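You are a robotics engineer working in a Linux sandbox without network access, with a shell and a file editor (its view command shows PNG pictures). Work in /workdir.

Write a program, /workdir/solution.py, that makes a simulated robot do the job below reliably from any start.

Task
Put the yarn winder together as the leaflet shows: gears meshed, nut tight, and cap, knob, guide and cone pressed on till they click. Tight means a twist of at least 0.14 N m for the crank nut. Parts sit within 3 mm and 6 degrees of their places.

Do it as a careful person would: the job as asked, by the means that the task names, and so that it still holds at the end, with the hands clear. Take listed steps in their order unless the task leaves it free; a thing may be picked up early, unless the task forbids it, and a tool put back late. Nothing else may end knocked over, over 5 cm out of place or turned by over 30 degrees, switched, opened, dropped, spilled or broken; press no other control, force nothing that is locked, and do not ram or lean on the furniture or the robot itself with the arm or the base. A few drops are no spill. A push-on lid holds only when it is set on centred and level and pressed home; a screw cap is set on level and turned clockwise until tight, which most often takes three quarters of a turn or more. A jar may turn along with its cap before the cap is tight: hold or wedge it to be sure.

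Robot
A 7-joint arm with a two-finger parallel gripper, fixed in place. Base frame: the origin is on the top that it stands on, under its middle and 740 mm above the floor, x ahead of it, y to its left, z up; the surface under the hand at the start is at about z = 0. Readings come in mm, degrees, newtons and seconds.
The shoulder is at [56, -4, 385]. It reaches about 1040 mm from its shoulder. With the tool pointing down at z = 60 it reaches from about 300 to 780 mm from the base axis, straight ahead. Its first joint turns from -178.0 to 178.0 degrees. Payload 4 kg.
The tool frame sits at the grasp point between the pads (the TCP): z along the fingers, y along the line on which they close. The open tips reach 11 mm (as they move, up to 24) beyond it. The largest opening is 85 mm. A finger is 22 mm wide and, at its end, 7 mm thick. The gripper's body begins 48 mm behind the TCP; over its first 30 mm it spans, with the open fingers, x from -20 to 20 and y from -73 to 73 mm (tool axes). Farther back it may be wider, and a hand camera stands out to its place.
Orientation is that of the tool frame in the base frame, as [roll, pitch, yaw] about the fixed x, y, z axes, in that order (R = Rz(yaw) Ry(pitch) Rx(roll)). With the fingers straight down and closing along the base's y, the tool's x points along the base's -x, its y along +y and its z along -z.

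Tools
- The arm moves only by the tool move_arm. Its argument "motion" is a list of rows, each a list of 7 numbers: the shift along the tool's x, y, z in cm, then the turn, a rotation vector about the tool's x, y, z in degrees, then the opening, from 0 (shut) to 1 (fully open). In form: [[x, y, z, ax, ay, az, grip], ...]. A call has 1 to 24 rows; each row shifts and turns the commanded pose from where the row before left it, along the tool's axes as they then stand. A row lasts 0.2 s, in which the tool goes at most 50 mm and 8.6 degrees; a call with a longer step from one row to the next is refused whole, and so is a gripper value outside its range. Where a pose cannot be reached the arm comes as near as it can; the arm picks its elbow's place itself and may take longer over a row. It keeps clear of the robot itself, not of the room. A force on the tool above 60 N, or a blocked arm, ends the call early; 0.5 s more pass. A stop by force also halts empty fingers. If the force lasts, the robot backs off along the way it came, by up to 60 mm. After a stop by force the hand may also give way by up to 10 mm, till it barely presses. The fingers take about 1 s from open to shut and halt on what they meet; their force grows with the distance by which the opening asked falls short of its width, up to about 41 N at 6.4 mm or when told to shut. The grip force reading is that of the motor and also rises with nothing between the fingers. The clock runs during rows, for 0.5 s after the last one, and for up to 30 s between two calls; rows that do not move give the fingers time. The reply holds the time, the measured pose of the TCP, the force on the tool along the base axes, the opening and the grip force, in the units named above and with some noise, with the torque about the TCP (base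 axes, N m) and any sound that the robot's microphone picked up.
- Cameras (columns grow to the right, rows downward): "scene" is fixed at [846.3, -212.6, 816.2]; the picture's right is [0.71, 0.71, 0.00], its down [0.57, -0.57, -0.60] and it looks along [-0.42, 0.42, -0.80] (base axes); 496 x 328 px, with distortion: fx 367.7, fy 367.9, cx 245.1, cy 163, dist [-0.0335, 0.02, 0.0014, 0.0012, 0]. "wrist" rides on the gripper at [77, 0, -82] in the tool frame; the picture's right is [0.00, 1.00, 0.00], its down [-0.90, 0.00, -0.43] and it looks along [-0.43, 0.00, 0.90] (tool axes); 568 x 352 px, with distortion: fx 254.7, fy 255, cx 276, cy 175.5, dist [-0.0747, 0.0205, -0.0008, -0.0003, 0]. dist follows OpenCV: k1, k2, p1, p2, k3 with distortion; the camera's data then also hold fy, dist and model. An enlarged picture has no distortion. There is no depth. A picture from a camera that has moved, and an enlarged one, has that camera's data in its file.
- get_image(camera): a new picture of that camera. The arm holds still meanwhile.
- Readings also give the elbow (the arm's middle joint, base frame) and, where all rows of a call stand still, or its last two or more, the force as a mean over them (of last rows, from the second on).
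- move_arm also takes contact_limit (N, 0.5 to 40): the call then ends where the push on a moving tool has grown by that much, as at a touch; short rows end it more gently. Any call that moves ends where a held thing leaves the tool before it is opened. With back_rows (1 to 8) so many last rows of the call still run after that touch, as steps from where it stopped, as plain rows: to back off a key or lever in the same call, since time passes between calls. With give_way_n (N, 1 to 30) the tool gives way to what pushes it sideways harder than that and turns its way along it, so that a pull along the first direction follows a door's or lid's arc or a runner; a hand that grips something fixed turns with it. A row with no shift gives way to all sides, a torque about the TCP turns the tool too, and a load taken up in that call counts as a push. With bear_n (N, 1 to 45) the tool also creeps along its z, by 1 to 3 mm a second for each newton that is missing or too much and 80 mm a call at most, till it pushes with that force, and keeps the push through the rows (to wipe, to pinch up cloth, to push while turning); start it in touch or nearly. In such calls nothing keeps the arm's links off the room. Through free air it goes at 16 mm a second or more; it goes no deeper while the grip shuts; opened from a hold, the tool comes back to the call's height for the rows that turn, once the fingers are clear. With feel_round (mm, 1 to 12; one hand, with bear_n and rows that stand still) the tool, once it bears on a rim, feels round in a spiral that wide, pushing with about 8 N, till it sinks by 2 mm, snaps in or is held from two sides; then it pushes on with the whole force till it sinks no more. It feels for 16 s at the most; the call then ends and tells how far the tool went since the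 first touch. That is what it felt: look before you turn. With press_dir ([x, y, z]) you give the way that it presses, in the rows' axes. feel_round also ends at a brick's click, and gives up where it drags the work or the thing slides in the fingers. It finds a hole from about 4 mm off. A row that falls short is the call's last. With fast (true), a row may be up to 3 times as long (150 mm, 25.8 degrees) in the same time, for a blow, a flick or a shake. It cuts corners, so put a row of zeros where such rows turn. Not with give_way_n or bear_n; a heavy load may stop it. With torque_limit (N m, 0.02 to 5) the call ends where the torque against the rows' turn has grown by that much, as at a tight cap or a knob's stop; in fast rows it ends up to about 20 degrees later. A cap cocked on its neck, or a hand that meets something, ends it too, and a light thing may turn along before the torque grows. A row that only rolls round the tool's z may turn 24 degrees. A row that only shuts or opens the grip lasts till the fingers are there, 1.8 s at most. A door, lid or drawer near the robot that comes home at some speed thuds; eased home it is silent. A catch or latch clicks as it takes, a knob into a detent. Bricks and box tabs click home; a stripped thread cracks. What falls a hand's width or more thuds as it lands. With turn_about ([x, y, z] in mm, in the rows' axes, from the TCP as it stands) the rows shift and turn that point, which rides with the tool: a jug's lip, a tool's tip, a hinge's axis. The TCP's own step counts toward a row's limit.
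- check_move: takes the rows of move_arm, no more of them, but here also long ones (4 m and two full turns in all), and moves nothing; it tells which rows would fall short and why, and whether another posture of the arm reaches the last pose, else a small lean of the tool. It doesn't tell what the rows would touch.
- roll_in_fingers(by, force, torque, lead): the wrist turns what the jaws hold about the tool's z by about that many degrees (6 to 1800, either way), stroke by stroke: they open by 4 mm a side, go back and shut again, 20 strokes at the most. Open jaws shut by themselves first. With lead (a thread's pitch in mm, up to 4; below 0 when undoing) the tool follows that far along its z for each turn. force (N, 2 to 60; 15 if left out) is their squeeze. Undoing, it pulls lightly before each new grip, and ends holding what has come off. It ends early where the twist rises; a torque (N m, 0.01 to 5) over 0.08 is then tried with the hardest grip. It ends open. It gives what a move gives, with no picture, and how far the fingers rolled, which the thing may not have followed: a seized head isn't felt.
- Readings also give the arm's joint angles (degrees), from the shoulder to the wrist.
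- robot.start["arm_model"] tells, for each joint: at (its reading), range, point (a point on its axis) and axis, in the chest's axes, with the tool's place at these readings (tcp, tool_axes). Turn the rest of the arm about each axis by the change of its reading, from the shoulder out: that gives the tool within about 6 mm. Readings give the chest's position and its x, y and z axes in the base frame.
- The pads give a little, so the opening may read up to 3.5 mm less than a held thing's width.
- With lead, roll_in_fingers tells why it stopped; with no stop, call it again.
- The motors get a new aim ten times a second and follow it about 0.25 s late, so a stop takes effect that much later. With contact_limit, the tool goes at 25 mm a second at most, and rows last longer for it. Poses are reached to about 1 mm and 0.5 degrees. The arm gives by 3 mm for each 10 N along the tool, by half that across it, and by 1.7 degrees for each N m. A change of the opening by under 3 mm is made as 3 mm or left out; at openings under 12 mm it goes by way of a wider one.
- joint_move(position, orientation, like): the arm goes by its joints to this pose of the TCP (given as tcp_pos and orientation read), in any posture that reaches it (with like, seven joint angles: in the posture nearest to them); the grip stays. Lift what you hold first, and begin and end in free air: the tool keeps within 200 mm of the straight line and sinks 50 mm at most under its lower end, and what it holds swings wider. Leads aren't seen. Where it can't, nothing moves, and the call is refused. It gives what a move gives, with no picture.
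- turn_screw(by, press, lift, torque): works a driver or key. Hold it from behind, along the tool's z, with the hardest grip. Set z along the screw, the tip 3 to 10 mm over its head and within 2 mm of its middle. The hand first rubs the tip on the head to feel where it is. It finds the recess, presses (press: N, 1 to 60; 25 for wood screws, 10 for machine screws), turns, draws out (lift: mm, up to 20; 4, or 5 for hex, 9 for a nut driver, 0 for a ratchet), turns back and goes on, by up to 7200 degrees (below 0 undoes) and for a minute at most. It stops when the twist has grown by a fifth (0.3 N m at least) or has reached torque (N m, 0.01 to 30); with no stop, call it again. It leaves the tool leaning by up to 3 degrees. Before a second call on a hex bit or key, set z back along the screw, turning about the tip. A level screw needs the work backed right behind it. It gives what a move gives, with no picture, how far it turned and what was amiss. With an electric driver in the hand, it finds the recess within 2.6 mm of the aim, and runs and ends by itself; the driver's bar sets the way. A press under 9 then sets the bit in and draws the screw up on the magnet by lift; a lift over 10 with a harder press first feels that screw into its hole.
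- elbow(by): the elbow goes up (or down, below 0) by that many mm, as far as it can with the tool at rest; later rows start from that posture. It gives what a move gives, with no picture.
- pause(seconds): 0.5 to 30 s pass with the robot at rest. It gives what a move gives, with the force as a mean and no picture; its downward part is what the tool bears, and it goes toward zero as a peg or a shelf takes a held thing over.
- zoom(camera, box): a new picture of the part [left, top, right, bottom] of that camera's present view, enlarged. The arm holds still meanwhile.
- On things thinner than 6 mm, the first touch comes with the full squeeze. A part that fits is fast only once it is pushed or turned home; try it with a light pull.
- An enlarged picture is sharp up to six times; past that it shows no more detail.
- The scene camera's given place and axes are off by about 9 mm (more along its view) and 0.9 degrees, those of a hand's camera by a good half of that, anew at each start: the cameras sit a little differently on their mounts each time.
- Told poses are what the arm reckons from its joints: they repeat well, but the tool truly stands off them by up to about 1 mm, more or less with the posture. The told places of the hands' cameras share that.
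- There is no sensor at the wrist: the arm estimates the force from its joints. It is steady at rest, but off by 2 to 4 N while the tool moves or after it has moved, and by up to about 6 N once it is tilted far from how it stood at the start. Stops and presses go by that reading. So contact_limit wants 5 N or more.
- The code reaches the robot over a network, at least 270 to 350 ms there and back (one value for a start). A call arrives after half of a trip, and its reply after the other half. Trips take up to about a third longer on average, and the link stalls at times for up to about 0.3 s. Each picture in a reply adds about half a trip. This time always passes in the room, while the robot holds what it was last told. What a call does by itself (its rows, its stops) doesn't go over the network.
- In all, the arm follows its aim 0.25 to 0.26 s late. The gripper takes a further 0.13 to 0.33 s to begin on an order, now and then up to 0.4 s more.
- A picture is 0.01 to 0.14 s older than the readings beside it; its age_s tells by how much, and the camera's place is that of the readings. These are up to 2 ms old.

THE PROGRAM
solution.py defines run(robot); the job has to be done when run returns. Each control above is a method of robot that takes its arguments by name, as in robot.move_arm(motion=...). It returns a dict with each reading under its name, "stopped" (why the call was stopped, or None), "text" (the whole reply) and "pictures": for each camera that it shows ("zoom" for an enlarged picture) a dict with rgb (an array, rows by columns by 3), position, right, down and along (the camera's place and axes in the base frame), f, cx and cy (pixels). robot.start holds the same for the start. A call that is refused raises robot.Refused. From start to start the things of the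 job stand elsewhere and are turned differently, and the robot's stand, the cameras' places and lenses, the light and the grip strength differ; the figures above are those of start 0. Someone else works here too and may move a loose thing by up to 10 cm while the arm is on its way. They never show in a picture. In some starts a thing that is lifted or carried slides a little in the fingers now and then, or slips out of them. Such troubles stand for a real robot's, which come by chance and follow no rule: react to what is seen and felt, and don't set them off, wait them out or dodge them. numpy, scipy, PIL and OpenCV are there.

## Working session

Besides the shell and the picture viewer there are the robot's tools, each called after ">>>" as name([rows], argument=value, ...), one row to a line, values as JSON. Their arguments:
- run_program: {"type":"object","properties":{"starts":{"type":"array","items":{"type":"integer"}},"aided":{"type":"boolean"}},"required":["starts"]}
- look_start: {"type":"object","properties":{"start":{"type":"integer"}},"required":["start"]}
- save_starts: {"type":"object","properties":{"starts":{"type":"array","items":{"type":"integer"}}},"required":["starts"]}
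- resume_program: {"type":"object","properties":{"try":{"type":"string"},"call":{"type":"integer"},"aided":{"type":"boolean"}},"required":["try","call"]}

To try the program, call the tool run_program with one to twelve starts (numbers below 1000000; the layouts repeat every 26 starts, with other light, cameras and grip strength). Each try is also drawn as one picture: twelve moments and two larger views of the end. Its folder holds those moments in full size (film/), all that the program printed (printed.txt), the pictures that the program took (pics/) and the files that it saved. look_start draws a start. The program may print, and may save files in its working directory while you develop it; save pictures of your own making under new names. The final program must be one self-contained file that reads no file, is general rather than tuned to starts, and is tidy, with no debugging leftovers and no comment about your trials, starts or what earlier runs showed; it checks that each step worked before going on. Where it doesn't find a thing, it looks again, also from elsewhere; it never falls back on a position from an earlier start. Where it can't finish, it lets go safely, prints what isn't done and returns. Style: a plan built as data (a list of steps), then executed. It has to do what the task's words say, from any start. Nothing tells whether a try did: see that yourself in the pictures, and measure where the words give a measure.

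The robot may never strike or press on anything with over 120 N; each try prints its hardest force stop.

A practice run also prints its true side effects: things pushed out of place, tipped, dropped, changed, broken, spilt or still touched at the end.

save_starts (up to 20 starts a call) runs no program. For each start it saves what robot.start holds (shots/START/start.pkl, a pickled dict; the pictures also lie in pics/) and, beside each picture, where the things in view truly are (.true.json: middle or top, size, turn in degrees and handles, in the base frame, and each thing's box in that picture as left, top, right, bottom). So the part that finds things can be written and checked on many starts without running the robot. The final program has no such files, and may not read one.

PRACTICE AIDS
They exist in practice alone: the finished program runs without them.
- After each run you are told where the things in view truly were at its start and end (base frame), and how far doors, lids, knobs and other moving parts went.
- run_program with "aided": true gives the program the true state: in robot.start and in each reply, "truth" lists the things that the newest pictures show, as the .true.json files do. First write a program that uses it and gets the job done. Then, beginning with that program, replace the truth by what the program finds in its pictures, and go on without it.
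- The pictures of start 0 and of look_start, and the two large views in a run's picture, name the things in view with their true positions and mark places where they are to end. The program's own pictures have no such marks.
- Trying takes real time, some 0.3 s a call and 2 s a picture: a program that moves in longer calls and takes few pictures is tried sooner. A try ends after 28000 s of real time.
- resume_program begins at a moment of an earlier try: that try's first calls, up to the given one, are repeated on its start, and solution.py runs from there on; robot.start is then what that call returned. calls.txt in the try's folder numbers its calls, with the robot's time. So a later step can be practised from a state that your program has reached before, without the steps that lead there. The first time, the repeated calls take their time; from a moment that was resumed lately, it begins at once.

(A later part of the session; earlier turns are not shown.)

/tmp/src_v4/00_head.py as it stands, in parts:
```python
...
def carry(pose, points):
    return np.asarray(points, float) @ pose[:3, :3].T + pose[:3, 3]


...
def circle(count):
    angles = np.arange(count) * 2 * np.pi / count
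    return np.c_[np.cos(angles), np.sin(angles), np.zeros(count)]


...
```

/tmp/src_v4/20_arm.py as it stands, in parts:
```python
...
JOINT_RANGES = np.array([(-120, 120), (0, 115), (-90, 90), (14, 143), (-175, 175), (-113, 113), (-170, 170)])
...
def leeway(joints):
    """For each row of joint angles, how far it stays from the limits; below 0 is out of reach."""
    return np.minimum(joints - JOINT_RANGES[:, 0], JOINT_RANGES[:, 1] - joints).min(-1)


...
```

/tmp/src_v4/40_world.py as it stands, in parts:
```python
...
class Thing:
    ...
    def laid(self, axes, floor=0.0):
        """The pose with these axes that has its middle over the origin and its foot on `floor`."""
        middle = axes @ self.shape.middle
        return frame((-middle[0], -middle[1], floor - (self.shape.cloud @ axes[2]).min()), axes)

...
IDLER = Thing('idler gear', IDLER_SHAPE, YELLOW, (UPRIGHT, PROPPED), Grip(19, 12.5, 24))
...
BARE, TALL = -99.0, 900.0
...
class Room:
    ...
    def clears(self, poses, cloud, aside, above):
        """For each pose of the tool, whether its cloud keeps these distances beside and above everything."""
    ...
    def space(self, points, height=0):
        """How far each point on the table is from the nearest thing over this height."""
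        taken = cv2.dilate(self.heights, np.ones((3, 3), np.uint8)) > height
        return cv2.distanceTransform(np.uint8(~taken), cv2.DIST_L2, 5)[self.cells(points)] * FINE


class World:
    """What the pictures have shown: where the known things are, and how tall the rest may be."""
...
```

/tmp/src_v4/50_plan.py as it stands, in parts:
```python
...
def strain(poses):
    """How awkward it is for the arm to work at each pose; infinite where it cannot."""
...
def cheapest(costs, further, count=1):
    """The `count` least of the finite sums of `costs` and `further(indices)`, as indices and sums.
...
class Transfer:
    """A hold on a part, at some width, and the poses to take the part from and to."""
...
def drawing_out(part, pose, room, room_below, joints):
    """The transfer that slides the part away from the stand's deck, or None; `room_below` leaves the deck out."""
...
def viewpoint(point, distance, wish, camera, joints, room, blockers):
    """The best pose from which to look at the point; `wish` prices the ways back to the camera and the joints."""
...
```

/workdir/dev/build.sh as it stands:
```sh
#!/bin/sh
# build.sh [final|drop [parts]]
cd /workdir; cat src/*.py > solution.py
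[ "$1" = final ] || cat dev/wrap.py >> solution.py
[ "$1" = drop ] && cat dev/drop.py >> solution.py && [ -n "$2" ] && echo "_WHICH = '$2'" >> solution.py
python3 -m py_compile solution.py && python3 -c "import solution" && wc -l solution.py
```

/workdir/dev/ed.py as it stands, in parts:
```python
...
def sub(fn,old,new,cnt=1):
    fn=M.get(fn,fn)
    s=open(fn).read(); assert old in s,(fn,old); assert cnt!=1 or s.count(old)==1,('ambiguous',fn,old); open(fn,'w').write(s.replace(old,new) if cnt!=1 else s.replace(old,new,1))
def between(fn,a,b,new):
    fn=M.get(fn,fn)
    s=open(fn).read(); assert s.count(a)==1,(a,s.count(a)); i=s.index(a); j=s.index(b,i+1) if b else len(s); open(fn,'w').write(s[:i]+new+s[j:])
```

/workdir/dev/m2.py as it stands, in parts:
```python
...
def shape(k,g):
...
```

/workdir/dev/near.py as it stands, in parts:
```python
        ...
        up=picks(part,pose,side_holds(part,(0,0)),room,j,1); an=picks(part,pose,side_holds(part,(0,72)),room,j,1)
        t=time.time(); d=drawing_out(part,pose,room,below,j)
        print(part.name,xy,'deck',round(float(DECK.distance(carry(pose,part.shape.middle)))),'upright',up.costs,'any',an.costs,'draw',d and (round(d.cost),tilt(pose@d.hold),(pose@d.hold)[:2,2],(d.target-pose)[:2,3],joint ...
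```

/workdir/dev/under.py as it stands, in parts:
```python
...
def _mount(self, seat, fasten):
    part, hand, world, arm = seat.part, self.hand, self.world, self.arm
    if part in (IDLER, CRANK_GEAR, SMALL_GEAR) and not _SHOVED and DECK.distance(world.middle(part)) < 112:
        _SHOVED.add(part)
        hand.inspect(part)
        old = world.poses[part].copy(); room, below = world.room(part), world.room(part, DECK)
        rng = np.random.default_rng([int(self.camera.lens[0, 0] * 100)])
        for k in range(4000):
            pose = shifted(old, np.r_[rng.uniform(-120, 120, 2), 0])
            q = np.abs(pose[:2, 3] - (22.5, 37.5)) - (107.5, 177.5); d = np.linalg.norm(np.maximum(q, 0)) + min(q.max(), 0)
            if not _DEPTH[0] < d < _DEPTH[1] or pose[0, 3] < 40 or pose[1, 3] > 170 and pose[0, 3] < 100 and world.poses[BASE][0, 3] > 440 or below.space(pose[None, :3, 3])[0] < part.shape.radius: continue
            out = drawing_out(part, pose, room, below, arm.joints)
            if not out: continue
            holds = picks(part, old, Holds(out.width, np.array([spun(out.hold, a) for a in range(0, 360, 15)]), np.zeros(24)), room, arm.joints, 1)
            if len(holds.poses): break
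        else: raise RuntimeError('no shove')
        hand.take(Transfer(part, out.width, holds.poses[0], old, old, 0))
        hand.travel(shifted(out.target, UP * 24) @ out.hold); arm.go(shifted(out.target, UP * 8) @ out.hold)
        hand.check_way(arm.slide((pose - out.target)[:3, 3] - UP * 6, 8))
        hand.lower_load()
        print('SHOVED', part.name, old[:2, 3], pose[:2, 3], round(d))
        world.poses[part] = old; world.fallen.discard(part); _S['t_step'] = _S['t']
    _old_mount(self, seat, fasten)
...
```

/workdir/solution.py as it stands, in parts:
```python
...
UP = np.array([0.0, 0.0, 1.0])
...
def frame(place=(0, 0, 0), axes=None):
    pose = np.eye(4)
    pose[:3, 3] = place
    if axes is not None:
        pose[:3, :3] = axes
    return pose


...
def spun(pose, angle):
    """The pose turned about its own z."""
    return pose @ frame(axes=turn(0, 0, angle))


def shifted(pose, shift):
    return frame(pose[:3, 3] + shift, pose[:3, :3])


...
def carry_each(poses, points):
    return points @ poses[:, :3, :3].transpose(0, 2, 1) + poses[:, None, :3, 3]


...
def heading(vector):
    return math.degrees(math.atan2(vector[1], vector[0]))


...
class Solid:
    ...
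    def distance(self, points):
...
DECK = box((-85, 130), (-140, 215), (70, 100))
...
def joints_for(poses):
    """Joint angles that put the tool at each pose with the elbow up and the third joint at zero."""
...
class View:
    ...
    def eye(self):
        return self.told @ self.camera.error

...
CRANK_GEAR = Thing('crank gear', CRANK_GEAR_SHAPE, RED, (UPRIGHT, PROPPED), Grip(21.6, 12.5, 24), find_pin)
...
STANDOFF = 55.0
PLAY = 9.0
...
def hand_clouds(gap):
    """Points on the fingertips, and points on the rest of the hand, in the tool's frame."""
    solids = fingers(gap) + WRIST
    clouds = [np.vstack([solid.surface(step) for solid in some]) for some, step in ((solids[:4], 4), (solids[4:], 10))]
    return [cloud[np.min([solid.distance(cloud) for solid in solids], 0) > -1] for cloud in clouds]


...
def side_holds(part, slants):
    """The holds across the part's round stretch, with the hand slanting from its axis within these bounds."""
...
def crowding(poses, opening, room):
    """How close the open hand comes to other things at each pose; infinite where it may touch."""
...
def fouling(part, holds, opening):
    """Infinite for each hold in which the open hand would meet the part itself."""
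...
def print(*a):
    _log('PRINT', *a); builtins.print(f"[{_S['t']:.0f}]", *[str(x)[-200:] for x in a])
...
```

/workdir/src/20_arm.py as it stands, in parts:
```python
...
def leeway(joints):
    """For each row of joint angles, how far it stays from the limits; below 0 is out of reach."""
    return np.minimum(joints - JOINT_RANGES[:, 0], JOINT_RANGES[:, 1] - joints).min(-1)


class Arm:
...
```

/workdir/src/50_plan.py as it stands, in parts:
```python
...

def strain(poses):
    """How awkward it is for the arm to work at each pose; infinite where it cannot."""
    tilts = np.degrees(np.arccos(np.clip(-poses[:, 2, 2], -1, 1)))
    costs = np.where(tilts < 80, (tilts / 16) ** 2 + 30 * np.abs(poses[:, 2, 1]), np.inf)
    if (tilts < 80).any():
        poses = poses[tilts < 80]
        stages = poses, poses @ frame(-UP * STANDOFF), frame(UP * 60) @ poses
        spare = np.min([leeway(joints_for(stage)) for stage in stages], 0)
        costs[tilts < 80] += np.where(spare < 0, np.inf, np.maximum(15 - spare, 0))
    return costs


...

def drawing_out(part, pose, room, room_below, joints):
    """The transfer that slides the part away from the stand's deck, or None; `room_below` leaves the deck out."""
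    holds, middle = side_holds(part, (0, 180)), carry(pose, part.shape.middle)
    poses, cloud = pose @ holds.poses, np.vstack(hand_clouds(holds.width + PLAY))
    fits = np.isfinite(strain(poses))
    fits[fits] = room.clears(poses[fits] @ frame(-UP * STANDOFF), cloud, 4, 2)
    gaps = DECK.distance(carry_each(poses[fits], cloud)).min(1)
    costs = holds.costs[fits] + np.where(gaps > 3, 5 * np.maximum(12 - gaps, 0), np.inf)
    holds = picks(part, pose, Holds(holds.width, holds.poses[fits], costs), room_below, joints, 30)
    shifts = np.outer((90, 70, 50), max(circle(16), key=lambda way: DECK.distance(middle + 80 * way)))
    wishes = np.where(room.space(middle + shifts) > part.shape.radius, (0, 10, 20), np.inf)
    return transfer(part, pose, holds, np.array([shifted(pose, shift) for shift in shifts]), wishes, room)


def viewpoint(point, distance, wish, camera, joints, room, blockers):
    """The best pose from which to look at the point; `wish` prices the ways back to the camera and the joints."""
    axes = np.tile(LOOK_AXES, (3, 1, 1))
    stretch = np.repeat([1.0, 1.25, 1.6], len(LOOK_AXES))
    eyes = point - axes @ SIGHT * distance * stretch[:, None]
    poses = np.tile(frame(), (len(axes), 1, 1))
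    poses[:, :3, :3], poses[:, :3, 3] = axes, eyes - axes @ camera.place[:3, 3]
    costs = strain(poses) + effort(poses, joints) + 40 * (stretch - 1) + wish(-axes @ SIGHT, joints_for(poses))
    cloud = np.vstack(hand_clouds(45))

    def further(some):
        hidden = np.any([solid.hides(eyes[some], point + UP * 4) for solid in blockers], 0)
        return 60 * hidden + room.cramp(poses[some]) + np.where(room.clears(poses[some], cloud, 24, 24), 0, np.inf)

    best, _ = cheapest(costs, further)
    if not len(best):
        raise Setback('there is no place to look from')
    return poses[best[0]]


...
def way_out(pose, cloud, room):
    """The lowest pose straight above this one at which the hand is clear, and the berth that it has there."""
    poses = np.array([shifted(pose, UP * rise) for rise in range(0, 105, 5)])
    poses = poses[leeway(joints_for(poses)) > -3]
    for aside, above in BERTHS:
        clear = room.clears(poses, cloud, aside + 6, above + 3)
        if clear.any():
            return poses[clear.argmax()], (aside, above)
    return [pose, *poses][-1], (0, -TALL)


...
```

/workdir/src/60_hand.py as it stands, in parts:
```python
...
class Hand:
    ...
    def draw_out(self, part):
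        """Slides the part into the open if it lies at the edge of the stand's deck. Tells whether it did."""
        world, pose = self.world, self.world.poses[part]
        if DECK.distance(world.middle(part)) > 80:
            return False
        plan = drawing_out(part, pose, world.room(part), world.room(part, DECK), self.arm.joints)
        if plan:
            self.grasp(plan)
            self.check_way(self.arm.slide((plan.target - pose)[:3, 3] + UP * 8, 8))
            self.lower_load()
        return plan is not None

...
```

```bash
cd /workdir && cat > dev/near3.py <<'EOF'
import sys,time; sys.path.insert(0,'/workdir')
from solution import *
np.set_printoptions(suppress=True, linewidth=200, precision=1)
class Cam: pass
w=World(Cam()); w.unknown[:]=BARE
room=w.room(); below=w.room(DECK)
part=IDLER
for xy in ((59,185),(30,190),(90,190)):
    pose=shifted(part.laid(np.eye(3)),np.array([*xy,0.]))
    H=side_holds(part,(50,75)); P=pose@H.poses; cloud=np.vstack(hand_clouds(H.width+PLAY))
    sl=np.degrees(np.arccos(-P[:,2,2])).round(); up=P[:,2,0]>0
    so=room.clears(P@frame(-UP*STANDOFF),cloud,4,2); dd=DECK.distance(carry_each(P,cloud)).min(1)
    cr=np.isfinite(crowding(P,H.width+PLAY,below)); fo=np.isfinite(fouling(part,H.poses,H.width+PLAY))
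    J=joints_for(P)
    for i in np.where(up&(dd>0)&cr&fo)[0]:
        print(xy,sl[i],'az',round(heading(P[i,:3,2])),'deck',dd[i].round(1),'standoff',so[i],J[i].round(), round(H.costs[i]))
EOF
python3 dev/near3.py; sed -n 120,260p src/40_world.py
```

```text
[0] (59, 185) 63.0 az -120 deck 0.4 standoff False [ 72.  76.   0.  94. -11.  73. 178.] 21
[0] (59, 185) 63.0 az -105 deck 4.6 standoff False [ 81.  77.   0.  91.  -5.  75. 179.] 21
[0] (59, 185) 63.0 az -90 deck 8.8 standoff True [ 90.  77.   0.  90.  -0.  76. 180.] 21
[0] (59, 185) 63.0 az -75 deck 4.6 standoff False [  99.   77.    0.   91.    5.   75. -179.] 21
[0] (59, 185) 63.0 az -105 deck 4.6 standoff False [ 81.  77.   0.  92.  -6.  74. 179.] 11
[0] (59, 185) 63.0 az -90 deck 7.3 standoff True [ 90.  77.   0.  91.  -0.  75. 180.] 11
[0] (59, 185) 63.0 az -75 deck 4.6 standoff False [  99.   77.    0.   92.    5.   74. -179.] 11
[0] (59, 185) 63.0 az -105 deck 0.5 standoff False [ 81.  77.   0.  93.  -6.  74. 179.] 13
[0] (59, 185) 63.0 az -90 deck 4.7 standoff False [ 90.  77.   0.  92.  -0.  74. 180.] 13
[0] (59, 185) 63.0 az -75 deck 0.5 standoff False [  99.   77.    0.   93.    5.   74. -179.] 13
[0] (30, 190) 54.0 az -90 deck 4.1 standoff True [ 94.  70.   0.  99.  -3.  65. 179.] 13
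[0] (30, 190) 54.0 az -90 deck 0.0 standoff False [ 94.  70.   0. 100.  -3.  64. 179.] 13
[0] (30, 190) 63.0 az -105 deck 6.9 standoff True [ 84.  77.   0.  91.  -9.  75. 178.] 21
[0] (30, 190) 63.0 az -90 deck 10.6 standoff True [ 94.  77.   0.  89.  -3.  77. 179.] 21
[0] (30, 190) 63.0 az -75 deck 6.9 standoff True [ 103.   77.    0.   89.    2.   77. -179.] 21
[0] (30, 190) 63.0 az -105 deck 4.9 standoff True [ 85.  77.   0.  92.  -9.  74. 178.] 11
[0] (30, 190) 63.0 az -90 deck 9.1 standoff True [ 94.  77.   0.  90.  -3.  76. 179.] 11
[0] (30, 190) 63.0 az -75 deck 4.9 standoff True [ 103.   77.    0.   90.    2.   76. -179.] 11
[0] (30, 190) 63.0 az -105 deck 4.6 standoff False [ 85.  77.   0.  93.  -9.  74. 178.] 13
[0] (30, 190) 63.0 az -90 deck 7.7 standoff True [ 94.  77.   0.  91.  -3.  75. 179.] 13
[0] (90, 190) 54.0 az -90 deck 4.1 standoff True [  86.   70.    0.   99.    3.   65. -179.] 13
[0] (90, 190) 54.0 az -90 deck 0.0 standoff False [  86.   70.    0.  100.    3.   64. -179.] 13
[0] (90, 190) 63.0 az 180 deck 4.6 standoff False [  30.   76.    0.  110.  -32.   58. -176.] 21
[0] (90, 190) 63.0 az -165 deck 3.2 standoff False [ 40.  76.   0. 104. -25.  64. 180.] 21
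[0] (90, 190) 63.0 az -150 deck 5.0 standoff False [ 50.  76.   0.  98. -19.  69. 178.] 21
[0] (90, 190) 63.0 az -135 deck 4.6 standoff False [ 59.  76.   0.  94. -13.  73. 177.] 21
[0] (90, 190) 63.0 az -120 deck 4.6 standoff False [ 68.  77.   0.  91.  -8.  75. 178.] 21
[0] (90, 190) 63.0 az -105 deck 6.9 standoff True [ 77.  77.   0.  89.  -2.  77. 179.] 21
[0] (90, 190) 63.0 az -90 deck 10.6 standoff True [  86.   77.    0.   89.    3.   77. -179.] 21
[0] (90, 190) 63.0 az -75 deck 6.9 standoff True [  96.   77.    0.   91.    9.   75. -178.] 21
[0] (90, 190) 63.0 az 165 deck 0.4 standoff False [  20.   77.    0.  117.  -40.   52. -170.] 21
[0] (90, 190) 63.0 az 180 deck 3.8 standoff False [  31.   76.    0.  110.  -33.   57. -176.] 11
[0] (90, 190) 63.0 az -165 deck 1.8 standoff False [ 41.  76.   0. 104. -25.  63. 180.] 11
[0] (90, 190) 63.0 az -150 deck 4.6 standoff False [ 50.  76.   0.  99. -19.  68. 178.] 11
[0] (90, 190) 63.0 az -135 deck 2.3 standoff False [ 59.  76.   0.  94. -13.  72. 178.] 11
[0] (90, 190) 63.0 az -120 deck 2.4 standoff False [ 68.  77.   0.  91.  -8.  75. 178.] 11
[0] (90, 190) 63.0 az -105 deck 4.9 standoff True [ 77.  77.   0.  90.  -2.  76. 179.] 11
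[0] (90, 190) 63.0 az -90 deck 9.1 standoff True [  86.   77.    0.   90.    3.   76. -179.] 11
[0] (90, 190) 63.0 az -75 deck 4.9 standoff True [  95.   77.    0.   92.    9.   74. -178.] 11
[0] (90, 190) 63.0 az 165 deck 0.4 standoff False [  20.   77.    0.  117.  -41.   51. -169.] 11
[0] (90, 190) 63.0 az 180 deck 0.4 standoff False [  31.   76.    0.  111.  -33.   57. -176.] 13
[0] (90, 190) 63.0 az -165 deck 0.8 standoff False [  41.   76.    0.  105.  -26.   62. -180.] 13
[0] (90, 190) 63.0 az -150 deck 2.1 standoff False [ 50.  76.   0.  99. -19.  67. 178.] 13
[0] (90, 190) 63.0 az -135 deck 0.4 standoff False [ 59.  76.   0.  95. -14.  71. 178.] 13
[0] (90, 190) 63.0 az -120 deck 0.4 standoff False [ 68.  77.   0.  92.  -8.  74. 178.] 13
[0] (90, 190) 63.0 az -105 deck 4.6 standoff False [ 77.  77.   0.  91.  -2.  75. 179.] 13
[0] (90, 190) 63.0 az -90 deck 7.7 standoff True [  86.   77.    0.   91.    3.   75. -179.] 13
[0] (90, 190) 63.0 az -75 deck 4.6 standoff False [  95.   77.    0.   93.    9.   74. -178.] 13
SMALL_GEAR = Thing('small gear', SMALL_GEAR_SHAPE, WHITE, (UPRIGHT, lying(108)), Grip(19, 18, 40, (0, 108)))
IDLER = Thing('idler gear', IDLER_SHAPE, YELLOW, (UPRIGHT, PROPPED), Grip(19, 12.5, 24))
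CRANK_GEAR = Thing('crank gear', CRANK_GEAR_SHAPE, RED, (UPRIGHT, PROPPED), Grip(21.6, 12.5, 24), find_pin)
NUT = Thing('crank nut', NUT_SHAPE, BLACK, (UPRIGHT, lying(90), UPSIDE_DOWN),
            Grip(26, 2.5, 15, (0, 20, 90, 106), 15), sure=0.4)
CAP = Thing('axle cap', CAP_SHAPE, BLUE, (UPRIGHT, lying(90), UPSIDE_DOWN),
            Grip(18, 2.2, 13, (0, 20, 90, 110), 15), sure=0.4)
KNOB = Thing('crank knob', KNOB_SHAPE, WOOD, (lying(90), UPRIGHT), Grip(17, 10, 37, (0, 90), 40), find_bore, sure=0.45)
GUIDE = Thing('yarn guide', GUIDE_SHAPE, BLACK, (Rest(floor=4, slack=(10, 10, 0.5, 1, 1, 10)), lying(90, 90)),
              Grip(16, 23, 49, (90,)), find_eye, face=(0, -1, 0))
CONE = Thing('winding cone', CONE_SHAPE, WHITE, (Rest((107, 92, 77), 24, (0, 90, 180, 270), slack=ANY_WAY),),
             Grip(35, 8, 80, (107,), axis=BARREL), find_hub, face=(0, 0, -1), sure=0.38)
LOOSE = (BLOCK, CONE, CRANK_GEAR, IDLER, SMALL_GEAR, GUIDE, NUT, KNOB, CAP)


# ---------------------------------------------------------------------------------------- world

CORNER, EXTENT = np.array([-400.0, -1120.0]), np.array([1680, 2240])
COARSE, FINE = 8, 2
BARE, TALL = -99.0, 900.0
WALL_DEPTH, ELBOW_BERTH = 110, 100


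def grid(cell, corner=CORNER, extent=EXTENT):
    """The middles of the cells of a grid on the table, as an array of points by x and y."""
    xs, ys = (start + np.arange(cell / 2, size, cell) for start, size in zip(corner, extent))
    return np.stack(np.broadcast_arrays(xs[:, None], ys, 0.0), -1)


class Room:
    """The height of all that is in the hand's way over each spot of the table, and poses that led to setbacks.

    What may be tall over a wide area counts as a wall, which the elbow has to keep off as well.
    """

    def __init__(self, unknown, clouds, snags):
        self.snags = snags
        split = np.ones((COARSE // FINE,) * 2, np.float32)
        walls = ndimage.distance_transform_edt(unknown == TALL, COARSE) > WALL_DEPTH
        self.wall_distance = np.kron(ndimage.distance_transform_edt(~walls, COARSE) - WALL_DEPTH, split)
        self.heights = np.kron(unknown, split)
        for cloud in clouds:
            np.maximum.at(self.heights, self.cells(cloud), cloud[:, 2])
        self.grown = {}

    def cells(self, points):
        return tuple(np.clip(((points[..., i] - CORNER[i]) / FINE).astype(int), 0, self.heights.shape[i] - 1)
                     for i in (0, 1))

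    def clears(self, poses, cloud, aside, above):
        """For each pose of the tool, whether its cloud keeps these distances beside and above everything."""
        if aside not in self.grown:
            cells = round(aside / FINE)
            square = cv2.dilate(self.heights, np.ones((2 * (cells // 2) + 1,) * 2, np.uint8))
            cross = cv2.getStructuringElement(cv2.MORPH_CROSS, (3, 3))
            self.grown[aside] = np.maximum(cv2.dilate(square, cross, iterations=cells - cells // 2), 0)
        points = carry_each(np.float32(poses), np.float32(cloud))
        return (points[..., 2] > self.grown[aside][self.cells(points)] + above).all(1)

    def cramp(self, poses):
        """For each pose of the tool, the cost of the elbow coming close to a wall."""
        return 5 * np.maximum(ELBOW_BERTH - self.wall_distance[self.cells(elbows_for(poses))], 0)

    def space(self, points, height=0):
        """How far each point on the table is from the nearest thing over this height."""
        taken = cv2.dilate(self.heights, np.ones((3, 3), np.uint8)) > height
        return cv2.distanceTransform(np.uint8(~taken), cv2.DIST_L2, 5)[self.cells(points)] * FINE


class World:
    """What the pictures have shown: where the known things are, and how tall the rest may be."""

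    def __init__(self, camera):
        self.camera = camera
        self.poses = {}
        self.doubted = set(LOOSE)
        self.fallen = set()
        self.decoys = []
        self.snags = []
        self.views = []
        self.last_known = {}
        self.fixed = {BASE, LEAFLET}
        self.ground = grid(COARSE)
        self.unknown = np.full(self.ground.shape[:2], TALL, np.float32)

    def solids(self, *without):
        return [solid.moved(pose) for thing, pose in self.poses.items() if thing not in without
                for solid in thing.shape.solids]

    def blockers(self, *without):
        """What is known to stand in the way of a look."""
        return [DECK, *self.solids(*without, *self.doubted)]

    def middle(self, thing):
        return carry(self.poses[thing], thing.shape.middle)

    def room(self, *without):
        out = self.ground - SHOULDER
        radius, ahead = np.hypot(out[..., 0], out[..., 1]), out[..., 0] > 0.25 * np.abs(out[..., 1])
        unknown = np.where(radius < np.where(ahead, 490, 230), np.minimum(self.unknown, 300), self.unknown)
        unknown[DECK.distance(self.ground + UP * DECK.pose[2, 3]) < 12] = BARE
        if LEAFLET in self.poses:
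            unknown[LEAFLET_SHAPE.solids[1].moved(self.poses[LEAFLET]).distance(self.ground) < 14] = BARE
        clouds = [carry(pose, thing.shape.cloud) for thing, pose in self.poses.items() if thing not in without]
        if DECK not in without:
            clouds.append(DECK.surface(6))
        return Room(unknown, [PILLARS.cloud, *clouds], self.snags)

    def carve(self, view):
        """Lowers the unknown to the steep lines of sight that end on the table or on a known thing."""
        free = cv2.morphologyEx(np.uint8(view.likeness(TABLE) > 0.5), cv2.MORPH_CLOSE, np.ones((3, 3), np.uint8))
        _, labels, stats, _ = cv2.connectedComponentsWithStats(free)
        free = (labels > 0) & (stats[labels, cv2.CC_STAT_AREA] > 1500)
        free = (free | view.cover(self.solids(LEAFLET, *self.doubted), 4)) & ~view.cover(view.hand, 3)
        steep = np.linalg.norm(self.ground - view.eye[:3, 3], axis=-1) < 2 * view.eye[2, 3]
        for level in range(0, 450, 15):
            higher = steep & (self.unknown > level)
            columns, rows = np.round(np.clip(view.project(self.ground[higher] + UP * level), -1, 9999)).astype(int).T
            seen = (columns >= 0) & (rows >= 0) & (columns < view.size[1]) & (rows < view.size[0])
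            seen[seen] = free[rows[seen], columns[seen]]
            self.unknown[higher] = np.where(seen, level or BARE, self.unknown[higher])

    def map_out(self, base):
        """Starts afresh from this pose of the base and the views taken so far."""
        self.poses = {BASE: frame(base[:3, 3] * (1, 1, 0), turn(0, 0, heading(base[:3, 0])))}
        self.unknown[:] = TALL
        for view in self.views:
            self.carve(view)
        self.place_leaflet()

    def place_leaflet(self):
        """Finds the leaflet by its lower edge: a line of its length that faces the base, with table in front."""
        along = np.arange(-200, 201, 10)
        marks = [(x, y, -1) for x in along for y in (10, 26)] + [(x, y, 1) for x in along for y in (-10, -22)]
        marks = np.array(marks + [(x, y, 3) for x in (-238, -224, 224, 238) for y in (-10, 0, 10)], float)
        bare = np.float32(self.unknown < 0) * 2 - 1
        best = 0.45
        for yaw in range(-24, 25, 2):
            axes = spun(self.poses[BASE], yaw)[:3, :3]
            feet = carry(self.poses[BASE], grid(6, (-150, 50), (300, 300)).reshape(-1, 3))
            cells = (feet[:, None, :2] + marks[:, :2] @ axes[:2, :2].T - CORNER) / COARSE - 0.5
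```

```bash
cd /workdir && cat > dev/near4.py <<'EOF'
import sys,time; sys.path.insert(0,'/workdir')
from solution import *
np.set_printoptions(suppress=True, linewidth=200, precision=1)
class Cam: pass
w=World(Cam()); w.unknown[:]=BARE
room=w.room(); below=w.room(DECK)
for part,xys in ((IDLER,((59,195),(59,185),(59,178),(30,190),(90,190))),(CRANK_GEAR,((105,170),(100,185),(100,-120)))):
  for xy in xys:
    pose=shifted(part.laid(np.eye(3)),np.array([*xy,0.]))
    for roll in (6,8,11):
        H=side_holds(part,(50,75)); HP=np.vstack([H.poses@spun(frame(),r) for r in (-roll,roll)]); P=pose@HP; cloud=np.vstack(hand_clouds(H.width+PLAY))
        sl=np.degrees(np.arccos(-P[:,2,2])).round(); up=P[:,2,0]>0
        so=room.clears(P@frame(-UP*STANDOFF),cloud,4,2); dd=DECK.distance(carry_each(P,cloud)).min(1)
        cr=np.isfinite(crowding(P,H.width+PLAY,below)); fo=np.isfinite(fouling(part,HP,H.width+PLAY))
        J=joints_for(P); m=up&(dd>3)
        ok=np.where(m&cr&fo&so)[0]
        print(part.name,xy,roll,'deck ok',m.sum(),'crowd',(m&cr).sum(),'foul',(m&fo).sum(),'so',(m&so).sum(),'all',[(sl[i],round(heading(P[i,:3,2])),dd[i].round(1),J[i,6].round()) for i in ok[:4]])
EOF
python3 dev/near4.py | sed 's/np.float64//g'
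```

```text
[0] idler gear (59, 195) 6 deck ok 52 crowd 20 foul 0 so 44 all []
[0] idler gear (59, 195) 8 deck ok 53 crowd 2 foul 0 so 44 all []
[0] idler gear (59, 195) 11 deck ok 53 crowd 2 foul 0 so 43 all []
[0] idler gear (59, 185) 6 deck ok 36 crowd 10 foul 0 so 16 all []
[0] idler gear (59, 185) 8 deck ok 37 crowd 0 foul 0 so 16 all []
[0] idler gear (59, 185) 11 deck ok 35 crowd 0 foul 0 so 18 all []
[0] idler gear (59, 178) 6 deck ok 24 crowd 2 foul 0 so 2 all []
[0] idler gear (59, 178) 8 deck ok 24 crowd 0 foul 0 so 2 all []
[0] idler gear (59, 178) 11 deck ok 20 crowd 0 foul 0 so 2 all []
[0] idler gear (30, 190) 6 deck ok 40 crowd 13 foul 0 so 28 all []
[0] idler gear (30, 190) 8 deck ok 38 crowd 0 foul 0 so 26 all []
[0] idler gear (30, 190) 11 deck ok 38 crowd 0 foul 0 so 26 all []
[0] idler gear (90, 190) 6 deck ok 82 crowd 23 foul 0 so 29 all []
[0] idler gear (90, 190) 8 deck ok 79 crowd 0 foul 0 so 28 all []
[0] idler gear (90, 190) 11 deck ok 79 crowd 0 foul 0 so 28 all []
[0] crank gear (105, 170) 6 deck ok 74 crowd 0 foul 0 so 26 all []
[0] crank gear (105, 170) 8 deck ok 72 crowd 0 foul 0 so 25 all []
[0] crank gear (105, 170) 11 deck ok 72 crowd 0 foul 0 so 25 all []
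[0] crank gear (100, 185) 6 deck ok 96 crowd 0 foul 0 so 42 all []
[0] crank gear (100, 185) 8 deck ok 94 crowd 0 foul 0 so 43 all []
[0] crank gear (100, 185) 11 deck ok 90 crowd 0 foul 0 so 41 all []
[0] crank gear (100, -120) 6 deck ok 115 crowd 3 foul 0 so 89 all []
[0] crank gear (100, -120) 8 deck ok 115 crowd 5 foul 0 so 89 all []
[0] crank gear (100, -120) 11 deck ok 112 crowd 4 foul 0 so 85 all []
```

```bash
cd /workdir && cat dev/ed.py; sed -n 260,430p src/40_world.py
```

```text
M={'H':'src/00_head.py','S':'src/10_shapes.py','A':'src/20_arm.py','V':'src/30_vision.py','W':'src/40_world.py','P':'src/50_plan.py','N':'src/60_hand.py','J':'src/70_job.py','D':'dev/wrap.py'}
def sub(fn,old,new,cnt=1):
    fn=M.get(fn,fn)
    s=open(fn).read(); assert old in s,(fn,old); assert cnt!=1 or s.count(old)==1,('ambiguous',fn,old); open(fn,'w').write(s.replace(old,new) if cnt!=1 else s.replace(old,new,1))
def between(fn,a,b,new):
    fn=M.get(fn,fn)
    s=open(fn).read(); assert s.count(a)==1,(a,s.count(a)); i=s.index(a); j=s.index(b,i+1) if b else len(s); open(fn,'w').write(s[:i]+new+s[j:])
            cells = (feet[:, None, :2] + marks[:, :2] @ axes[:2, :2].T - CORNER) / COARSE - 0.5
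            scores = sample(bare, cells[..., ::-1]) @ marks[:, 2] / np.abs(marks[:, 2]).sum()
            if scores.max() > best:
                best, self.poses[LEAFLET] = scores.max(), frame(feet[scores.argmax()] * (1, 1, 0), axes)

    def evidence(self, view, thing):
        """For each pixel: 1 where it may show the thing, below 0 where it shows something else."""
        like = view.likeness(thing.colour)
        evidence = like - (1 - like) * (0.3 + 0.7 * view.likeness(TABLE))
        shades = (CREAM, WHITE) if thing.colour in (CREAM, WHITE) else (thing.colour,)
        unlike = [other for other in self.poses if other is not LEAFLET and other.colour not in shades]
        evidence[view.cover(view.hand + self.solids(thing, *unlike, *self.doubted), 2)] = -0.1
        return evidence

    def sightings(self, view, thing):
        """Places where the view shows a patch of the thing's colour and size on the table."""
        bulk = thing.shape.bulk[0].moved(thing.resting(thing.rests[0])[0])
        size = np.sqrt(np.sort(bulk.half)[1:].prod())
        centre = self.poses.get(BASE, frame(view.eye[:3, 3]))[:2, 3]
        points = grid(max(2.5, size / 4), centre - 620, (1240, 1240)) + UP * bulk.pose[2, 3]
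        pixels, spread = view.project(points), size / max(2.5, size / 4)
        like = sample(np.maximum(self.evidence(view, thing), 0), pixels)
        table = cv2.GaussianBlur(sample(view.likeness(TABLE), pixels), (0, 0), 1.6 * spread)
        near, round_about = (cv2.GaussianBlur(like, (0, 0), k * spread) for k in (0.55, 1.6))
        promise = (near - round_about) * np.minimum(table * 4, 1) * (PILLARS.solids[0].distance(points) > 20)
        peaks = (promise > 0.15) & (promise == ndimage.maximum_filter(promise, int(3 * spread)))
        peaks[peaks] = ~DECK.hides(points[peaks], view.eye[:3, 3])
        far = np.linalg.norm(points[peaks][:, :2] - centre, axis=1) / 480
        return list(points[peaks][np.argsort(-promise[peaks] / (1 + far ** 6))])

    def floor_under(self, view, thing, point):
        """The height of the surface that a fallen thing lies on, if the view shows it at the point."""
        tops = [0.0]
        for other in (self.fixed | {BLOCK}) & set(self.poses) - {LEAFLET}:
            bulk = other.shape.bulk[0].moved(self.poses[other])
            top = bulk.corners[:, 2].max()
            if bulk.distance(view.at_height(view.project(point), top + 10) - UP * 11) < 0:
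                tops.append(top)
        return max(tops) if thing in self.fallen else 0.0

    def holders(self, thing):
        """The poses in which the thing may stand in a holder."""
        return [self.poses[BLOCK] @ hole for hole in BLOCK_HOLES] if thing is GUIDE and BLOCK in self.poses else []

    def guesses(self, view, thing, point):
        """Poses, each with its slack, that may explain the thing's colour near the point."""
        if thing in self.poses and length(self.middle(thing) - point) < 25:
            yield self.poses[thing], (3, 3, 0.5, 1, 1, 3)
            if thing in self.fallen and UPSIDE_DOWN in thing.rests:
                yield thing.end_for_end(self.poses[thing]), (3, 3, 0.5, 1, 1, 3)
        if self.holders(thing):
            yield from ((pose, (2, 2, 0.5, 1, 1, 3)) for pose in self.holders(thing)
                        if length(pose[:2, 3] - point[:2]) < 40)
            if thing not in self.fallen:
                return
        evidence = self.evidence(view, thing)
        for rest in thing.rests if thing in self.fallen else thing.rests[:1]:
            poses = thing.resting(rest).copy()
            poses[:, 2, 3] += self.floor_under(view, thing, point)
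            poses[:, :2, 3] += view.at_height(view.project(point), carry(poses[0], thing.shape.middle)[2])[:2]
            tried, matches = [], match_silhouettes(view, evidence, thing.shape, poses)
            for pose, fill in matches:
                axis = (pose @ thing.grip.axis)[:3, 2] if thing.grip else pose[:3, 0]
                is_new = all(angle_between(axis, other) > 12 for other in tried)
                if is_new and len(tried) < 6 and fill > max(0.1, 0.7 * matches[0][1]):
                    tried.append(axis)
                    yield pose, rest.slack

    def recognise(self, view, thing, point):
        """The find that best explains what the view shows near the point."""
        blockers = self.blockers(thing)

        def best_fit(guesses):
            reaches = np.geomspace(max(2.0, thing.shape.radius / 10), 0.6, 5)
            return max(((fit(thing, pose, [view], slack, blockers, reaches=reaches), slack) for pose, slack in guesses),
                       key=lambda pair: pair[0].support, default=(Find(), None))

        best, slack = best_fit(self.guesses(view, thing, point))
        if 0 < best.score < thing.sure + 0.15 and (thing.shape.radius < 45 or thing is BASE):
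            steps = [0 * UP, *circle(6) * 3.5, *circle(9) * 7.5]
            spins = (-5, 0, 5) if thing is BASE else (0,)
            best, _ = best_fit((shifted(spun(best.pose, spin), step), slack) for step in steps for spin in spins)
        if thing in self.fallen and best.score > 0:
            leaning = fit(thing, best.pose, [view], ANY_WAY, blockers)
            best, slack = (leaning, ANY_WAY) if leaning.beats(best) else (best, slack)
        if thing.settle and best.score > thing.sure / 2:
            best = fit(thing, thing.settle(view, best.pose, blockers), [view], slack, blockers, reaches=(2, 1, 0.6))
        return best

    def portrait(self, thing, point):
        return self.camera.close(point, 1.25 * thing.shape.radius + 12)

    def examine(self, thing, point):
        """Takes a close picture at the point and tells whether the thing is there; notes its pose."""
        find = self.recognise(self.portrait(thing, point), thing, point)
        if find.score > thing.sure:
            self.poses[thing], self.last_known[thing] = find.pose, carry(find.pose, thing.shape.middle)
            self.doubted.discard(thing)
        else:
            self.decoys.append((thing, point))
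        return find.score > thing.sure

    def measure(self, thing, pose, slack):
        """Takes a close picture of the thing and fits it."""
        view = self.portrait(thing, carry(pose, thing.shape.middle))
        return fit(thing, pose, [view], slack, self.blockers(thing))

    def resettle(self, thing):
        """Sees how a thing that sits on its post is turned by now."""
        view = self.portrait(thing, self.middle(thing))
        self.poses[thing] = thing.settle(view, self.poses[thing], self.solids(thing))

    def lose(self, thing, pose):
        """Notes that the thing has fallen somewhere near the pose."""
        self.doubted.add(thing)
        self.fallen.add(thing)
        self.last_known[thing] = pose[:3, 3] * (1, 1, 0)

    def promising(self, thing, points):
        """The points, with those last at which the thing was sought in vain."""
        return sorted(points, key=lambda point: sum(sought is thing and length(point - decoy) < 25
                                                    for sought, decoy in self.decoys))

    def leads(self, thing):
        """Places about which to look for the thing, the likeliest first."""
        if thing in self.last_known:
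            yield from [self.last_known[thing]] * 2
        elif self.holders(thing):
            yield from [self.middle(BLOCK)] * 2
        else:
            seen = [self.sightings(view, thing)[:2] for view in self.views]
            yield from self.promising(thing, [point for points in itertools.zip_longest(*seen)
                                              for point in points if point is not None])[:3]
        yield from self.middle(BASE) + np.vstack([np.zeros(3), circle(8) * 300])

    def nearest_part(self, part, reach):
        """The loose part that lies closest to this one, if any is within the reach."""
        cloud = carry(self.poses[part], part.shape.cloud)
        gaps = {other: min(solid.moved(self.poses[other]).distance(cloud).min() for solid in other.shape.solids)
                for other in self.poses if other.grip and other not in (part, *self.fixed)}
        return min((other for other in gaps if gaps[other] < reach), key=gaps.get, default=None)

    def has_left(self, view, thing):
        """Whether the view shows bare table where the thing was."""
        bulk = thing.shape.bulk[0]
        points = carry(self.poses[thing] @ bulk.pose, circle(8) * bulk.half * 0.5)
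        points = points[view.shows(points, self.solids(thing), 8)]
        bare = view.likeness(TABLE) - view.likeness(thing.colour)
        return len(points) > 4 and np.median(sample(bare, view.project(points)[None])) > 0.5

    def glance(self):
        """Takes a wide picture, notices what has moved, and seeks all that is in doubt."""
        view = self.camera.wide()
        self.doubted |= {thing for thing in self.poses if thing not in self.fixed and self.has_left(view, thing)}
        if GUIDE in self.doubted - self.fallen:
            self.doubted.add(BLOCK)
        for thing in LOOSE:
            if thing in self.doubted:
                points = [carry(pose, thing.shape.middle) for pose in self.holders(thing)]
                if thing in self.fallen or not points:
                    points += self.sightings(view, thing)
                points = [point for point in points if view.shows(point[None], border=12)[0]
                          and angle_between(view.eye[:3, 3] - point, UP) < 55]
                any(self.examine(thing, point) for point in self.promising(thing, points)[:2])
        self.carve(view)
```

```bash
cd /workdir && python3 - <<'EOF'
import sys; sys.path.insert(0,'dev')
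from ed import *
sub('A','''    """For each row of joint angles, how far it stays from the limits; below 0 is out of reach."""
    return np.minimum(joints - JOINT_RANGES[:, 0], JOINT_RANGES[:, 1] - joints).min(-1)
''','''    """For each row of joint angles, how far it stays from the limits; below 0 is out of reach."""
    low, high = JOINT_RANGES[:joints.shape[-1]].T
    return np.minimum(joints - low, high - joints).min(-1)
''')
sub('P','''def strain(poses):
    """How awkward it is for the arm to work at each pose; infinite where it cannot."""''','''def strain(poses, joint_count=7):
    """How awkward it is for so many of the arm's joints to work at each pose; infinite where they cannot."""''')
sub('P','''leeway(joints_for(stage)) for stage''','''leeway(joints_for(stage)[:, :joint_count]) for stage''')
between('P','def drawing_out(','def viewpoint(','''def drawing_out(part, pose, room, room_below):
    """The transfer that slides the part away from the stand's deck, or None; `room_below` leaves the deck out.

    As a last resort the hand rolls past the last joint's limit, for which the arm makes up with its elbow.
    """
    holds, middle = side_holds(part, (0, 180)), carry(pose, part.shape.middle)
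    opening, way = holds.width + PLAY, max(circle(16), key=lambda way: DECK.distance(middle + 80 * way))
    shift = way * next((far for far in (90, 70) if room.space(middle + far * way) > part.shape.radius), 50)
    starts, ends, cloud = pose @ holds.poses, shifted(pose, shift) @ holds.poses, np.vstack(hand_clouds(opening))

    def further(some):
        gaps = DECK.distance(carry_each(starts[some], cloud)).min(1)
        fits = (gaps > 3) & room.clears(starts[some] @ frame(-UP * STANDOFF), cloud, 4, 2)
        return (np.where(fits, 5 * np.maximum(12 - gaps, 0), np.inf) + fouling(part, holds.poses[some], opening)
                + crowding(starts[some], opening, room_below) + crowding(ends[some], opening, room))

    strains = sum(np.minimum(strain(poses), strain(poses, 6) + 100) for poses in (starts, ends))
    best, costs = cheapest(holds.costs + strains, further)
    if not len(best) or room.space(middle + shift) < part.shape.radius:
        return None
    return Transfer(part, holds.width, holds.poses[best[0]], pose, shifted(pose, shift), costs[0])


''')
sub('P','''    poses = poses[leeway(joints_for(poses)) > -3]
''','''    spare = leeway(joints_for(poses))
    poses = poses[spare > min(spare[0], 0) - 3]
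''')
sub('P','''    return [pose, *poses][-1], (0, -TALL)''','''    return poses[-1], (0, -TALL)''')
sub('N','''world.room(part, DECK), self.arm.joints)''','''world.room(part, DECK))''')
sub('dev/under.py','below, arm.joints)\n            if not out','below)\n            if not out')
sub('dev/near.py','room,below,j)','room,below)')
EOF
dev/build.sh && python3 dev/near.py | sed 's/np.float64//g'
```

```text
2200 solution.py
[0] idler gear (64, 281) deck 88 upright [29.] any [29.] draw (21, 0, array([0., 0.]), array([ 0., 90.]), array([ 89.,  49.,   0., 138.,   0.,  -7., -14.])) 0.7
[0] idler gear (59, 260) deck 73 upright [] any [39.6] draw (40, 18, array([ 0.2, -0.3]), array([ 0., 90.]), array([ 98.,  51.,   0., 125.,  18.,  22.,   4.])) 0.2
[0] idler gear (59, 245) deck 65 upright [] any [40.5] draw (40, 18, array([-0.1, -0.3]), array([ 0., 90.]), array([ 86.,  51.,   0., 126., -10.,  20.,  -1.])) 0.2
[0] idler gear (59, 230) deck 60 upright [] any [61.6] draw (43, 18, array([-0. , -0.3]), array([ 0., 90.]), array([ 90.,  51.,   0., 128.,  -0.,  19.,  -0.])) 0.2
[0] idler gear (59, 215) deck 58 upright [] any [] draw (56, 45, array([-0. , -0.7]), array([ 0., 90.]), array([ 90.,  65.,   0., 103.,  -0.,  57.,  -0.])) 0.2
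[0] idler gear (59, 205) deck 58 upright [] any [] draw (88, 45, array([-0. , -0.7]), array([ 0., 90.]), array([ 90.,  65.,   0., 105.,  -0.,  55.,  -0.])) 0.3
[0] idler gear (59, 195) deck 58 upright [] any [] draw (270, 63, array([-0. , -0.9]), array([ 0., 90.]), array([ 90.,  77.,   0.,  89.,  -0.,  77., 180.])) 0.5
[0] idler gear (59, 185) deck 58 upright [] any [] draw (289, 63, array([-0. , -0.9]), array([ 0., 90.]), array([ 90.,  77.,   0.,  91.,  -0.,  75., 180.])) 0.5
[0] idler gear (20, 205) deck 58 upright [] any [] draw (88, 45, array([-0. , -0.7]), array([ 0., 90.]), array([ 95.,  65.,   0., 105.,  -5.,  55.,  -1.])) 0.3
[0] idler gear (110, 200) deck 58 upright [] any [] draw (255, 54, array([-0.7, -0.4]), array([ 0., 90.]), array([ 50.,  70.,   0., 103., -19.,  61., 177.])) 0.6
[0] crank gear (151, 233) deck 63 upright [] any [44.1] draw (36, 18, array([-0.3,  0. ]), array([63.6, 63.6]), array([  51.,   52.,    0.,  134.,  -66.,   15., -164.])) 0.7
[0] crank gear (185, 223) deck 80 upright [37.3] any [37.2] draw (29, 0, array([0., 0.]), array([90.,  0.]), array([ 61.,  50.,   0., 142.,   0., -13., 104.])) 0.2
[0] crank gear (189, 195) deck 82 upright [] any [38.5] draw (42, 18, array([-0.2, -0.2]), array([90.,  0.]), array([ 53.,  51.,   0., 128.,  -8.,  19.,  -0.])) 0.2
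[0] crank gear (146, -229) deck 107 upright [] any [37.6] draw (38, 18, array([0.2, 0.2]), array([ -0., -90.]), array([ -87.,   52.,    0.,  134.,  -64.,   15., -164.])) 0.2
[0] crank gear (150, 180) deck 60 upright [] any [57.7] draw (48, 36, array([-0.6, -0.2]), array([90.,  0.]), array([ 40.,  59.,   0., 122., -26.,  35.,   1.])) 0.2
[0] crank gear (135, 170) deck 57 upright [] any [] draw (52, 45, array([-0.7,  0. ]), array([90.,  0.]), array([ 29.,  64.,   0., 122., -33.,  40.,   4.])) 0.2
[0] crank gear (120, 170) deck 57 upright [] any [] draw (90, 45, array([-0.7,  0. ]), array([90.,  0.]), array([ 30.,  64.,   0., 124., -35.,  38.,   6.])) 0.5
[0] crank gear (110, 180) deck 57 upright [] any [] draw (266, 63, array([-0.9,  0. ]), array([90.,  0.]), array([  28.,   76.,    0.,  108.,  -29.,   59., -178.])) 0.6
[0] crank gear (90, 205) deck 57 upright [] any [] draw (280, 63, array([ 0.2, -0.9]), array([ 0., 90.]), array([  95.,   77.,    0.,   88.,    9.,   78., -177.])) 0.6
[0] crank gear (120, -150) deck 58 upright [] any [] draw (60, 45, array([-0.5,  0.5]), array([ -0., -90.]), array([-55.,  64.,   0., 116.,  10.,  46.,   0.])) 0.2
[0] crank gear (100, -135) deck 57 upright [] any [] draw (274, 63, array([0.2, 0.9]), array([ -0., -90.]), array([-95.,  76.,   0., 102., -10.,  65., 180.])) 0.4
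[0] small gear (140, 200) deck 44 upright [] any [81.4] draw (38, 36, array([-0.6,  0. ]), array([90.,  0.]), array([ 36.,  58.,   0., 126., -40.,  33.,   4.])) 1.2
[0] small gear (125, 200) deck 43 upright [] any [] draw (55, 45, array([-0.7,  0. ]), array([90.,  0.]), array([ 33.,  63.,   0., 119., -35.,  43.,   2.])) 0.9
```

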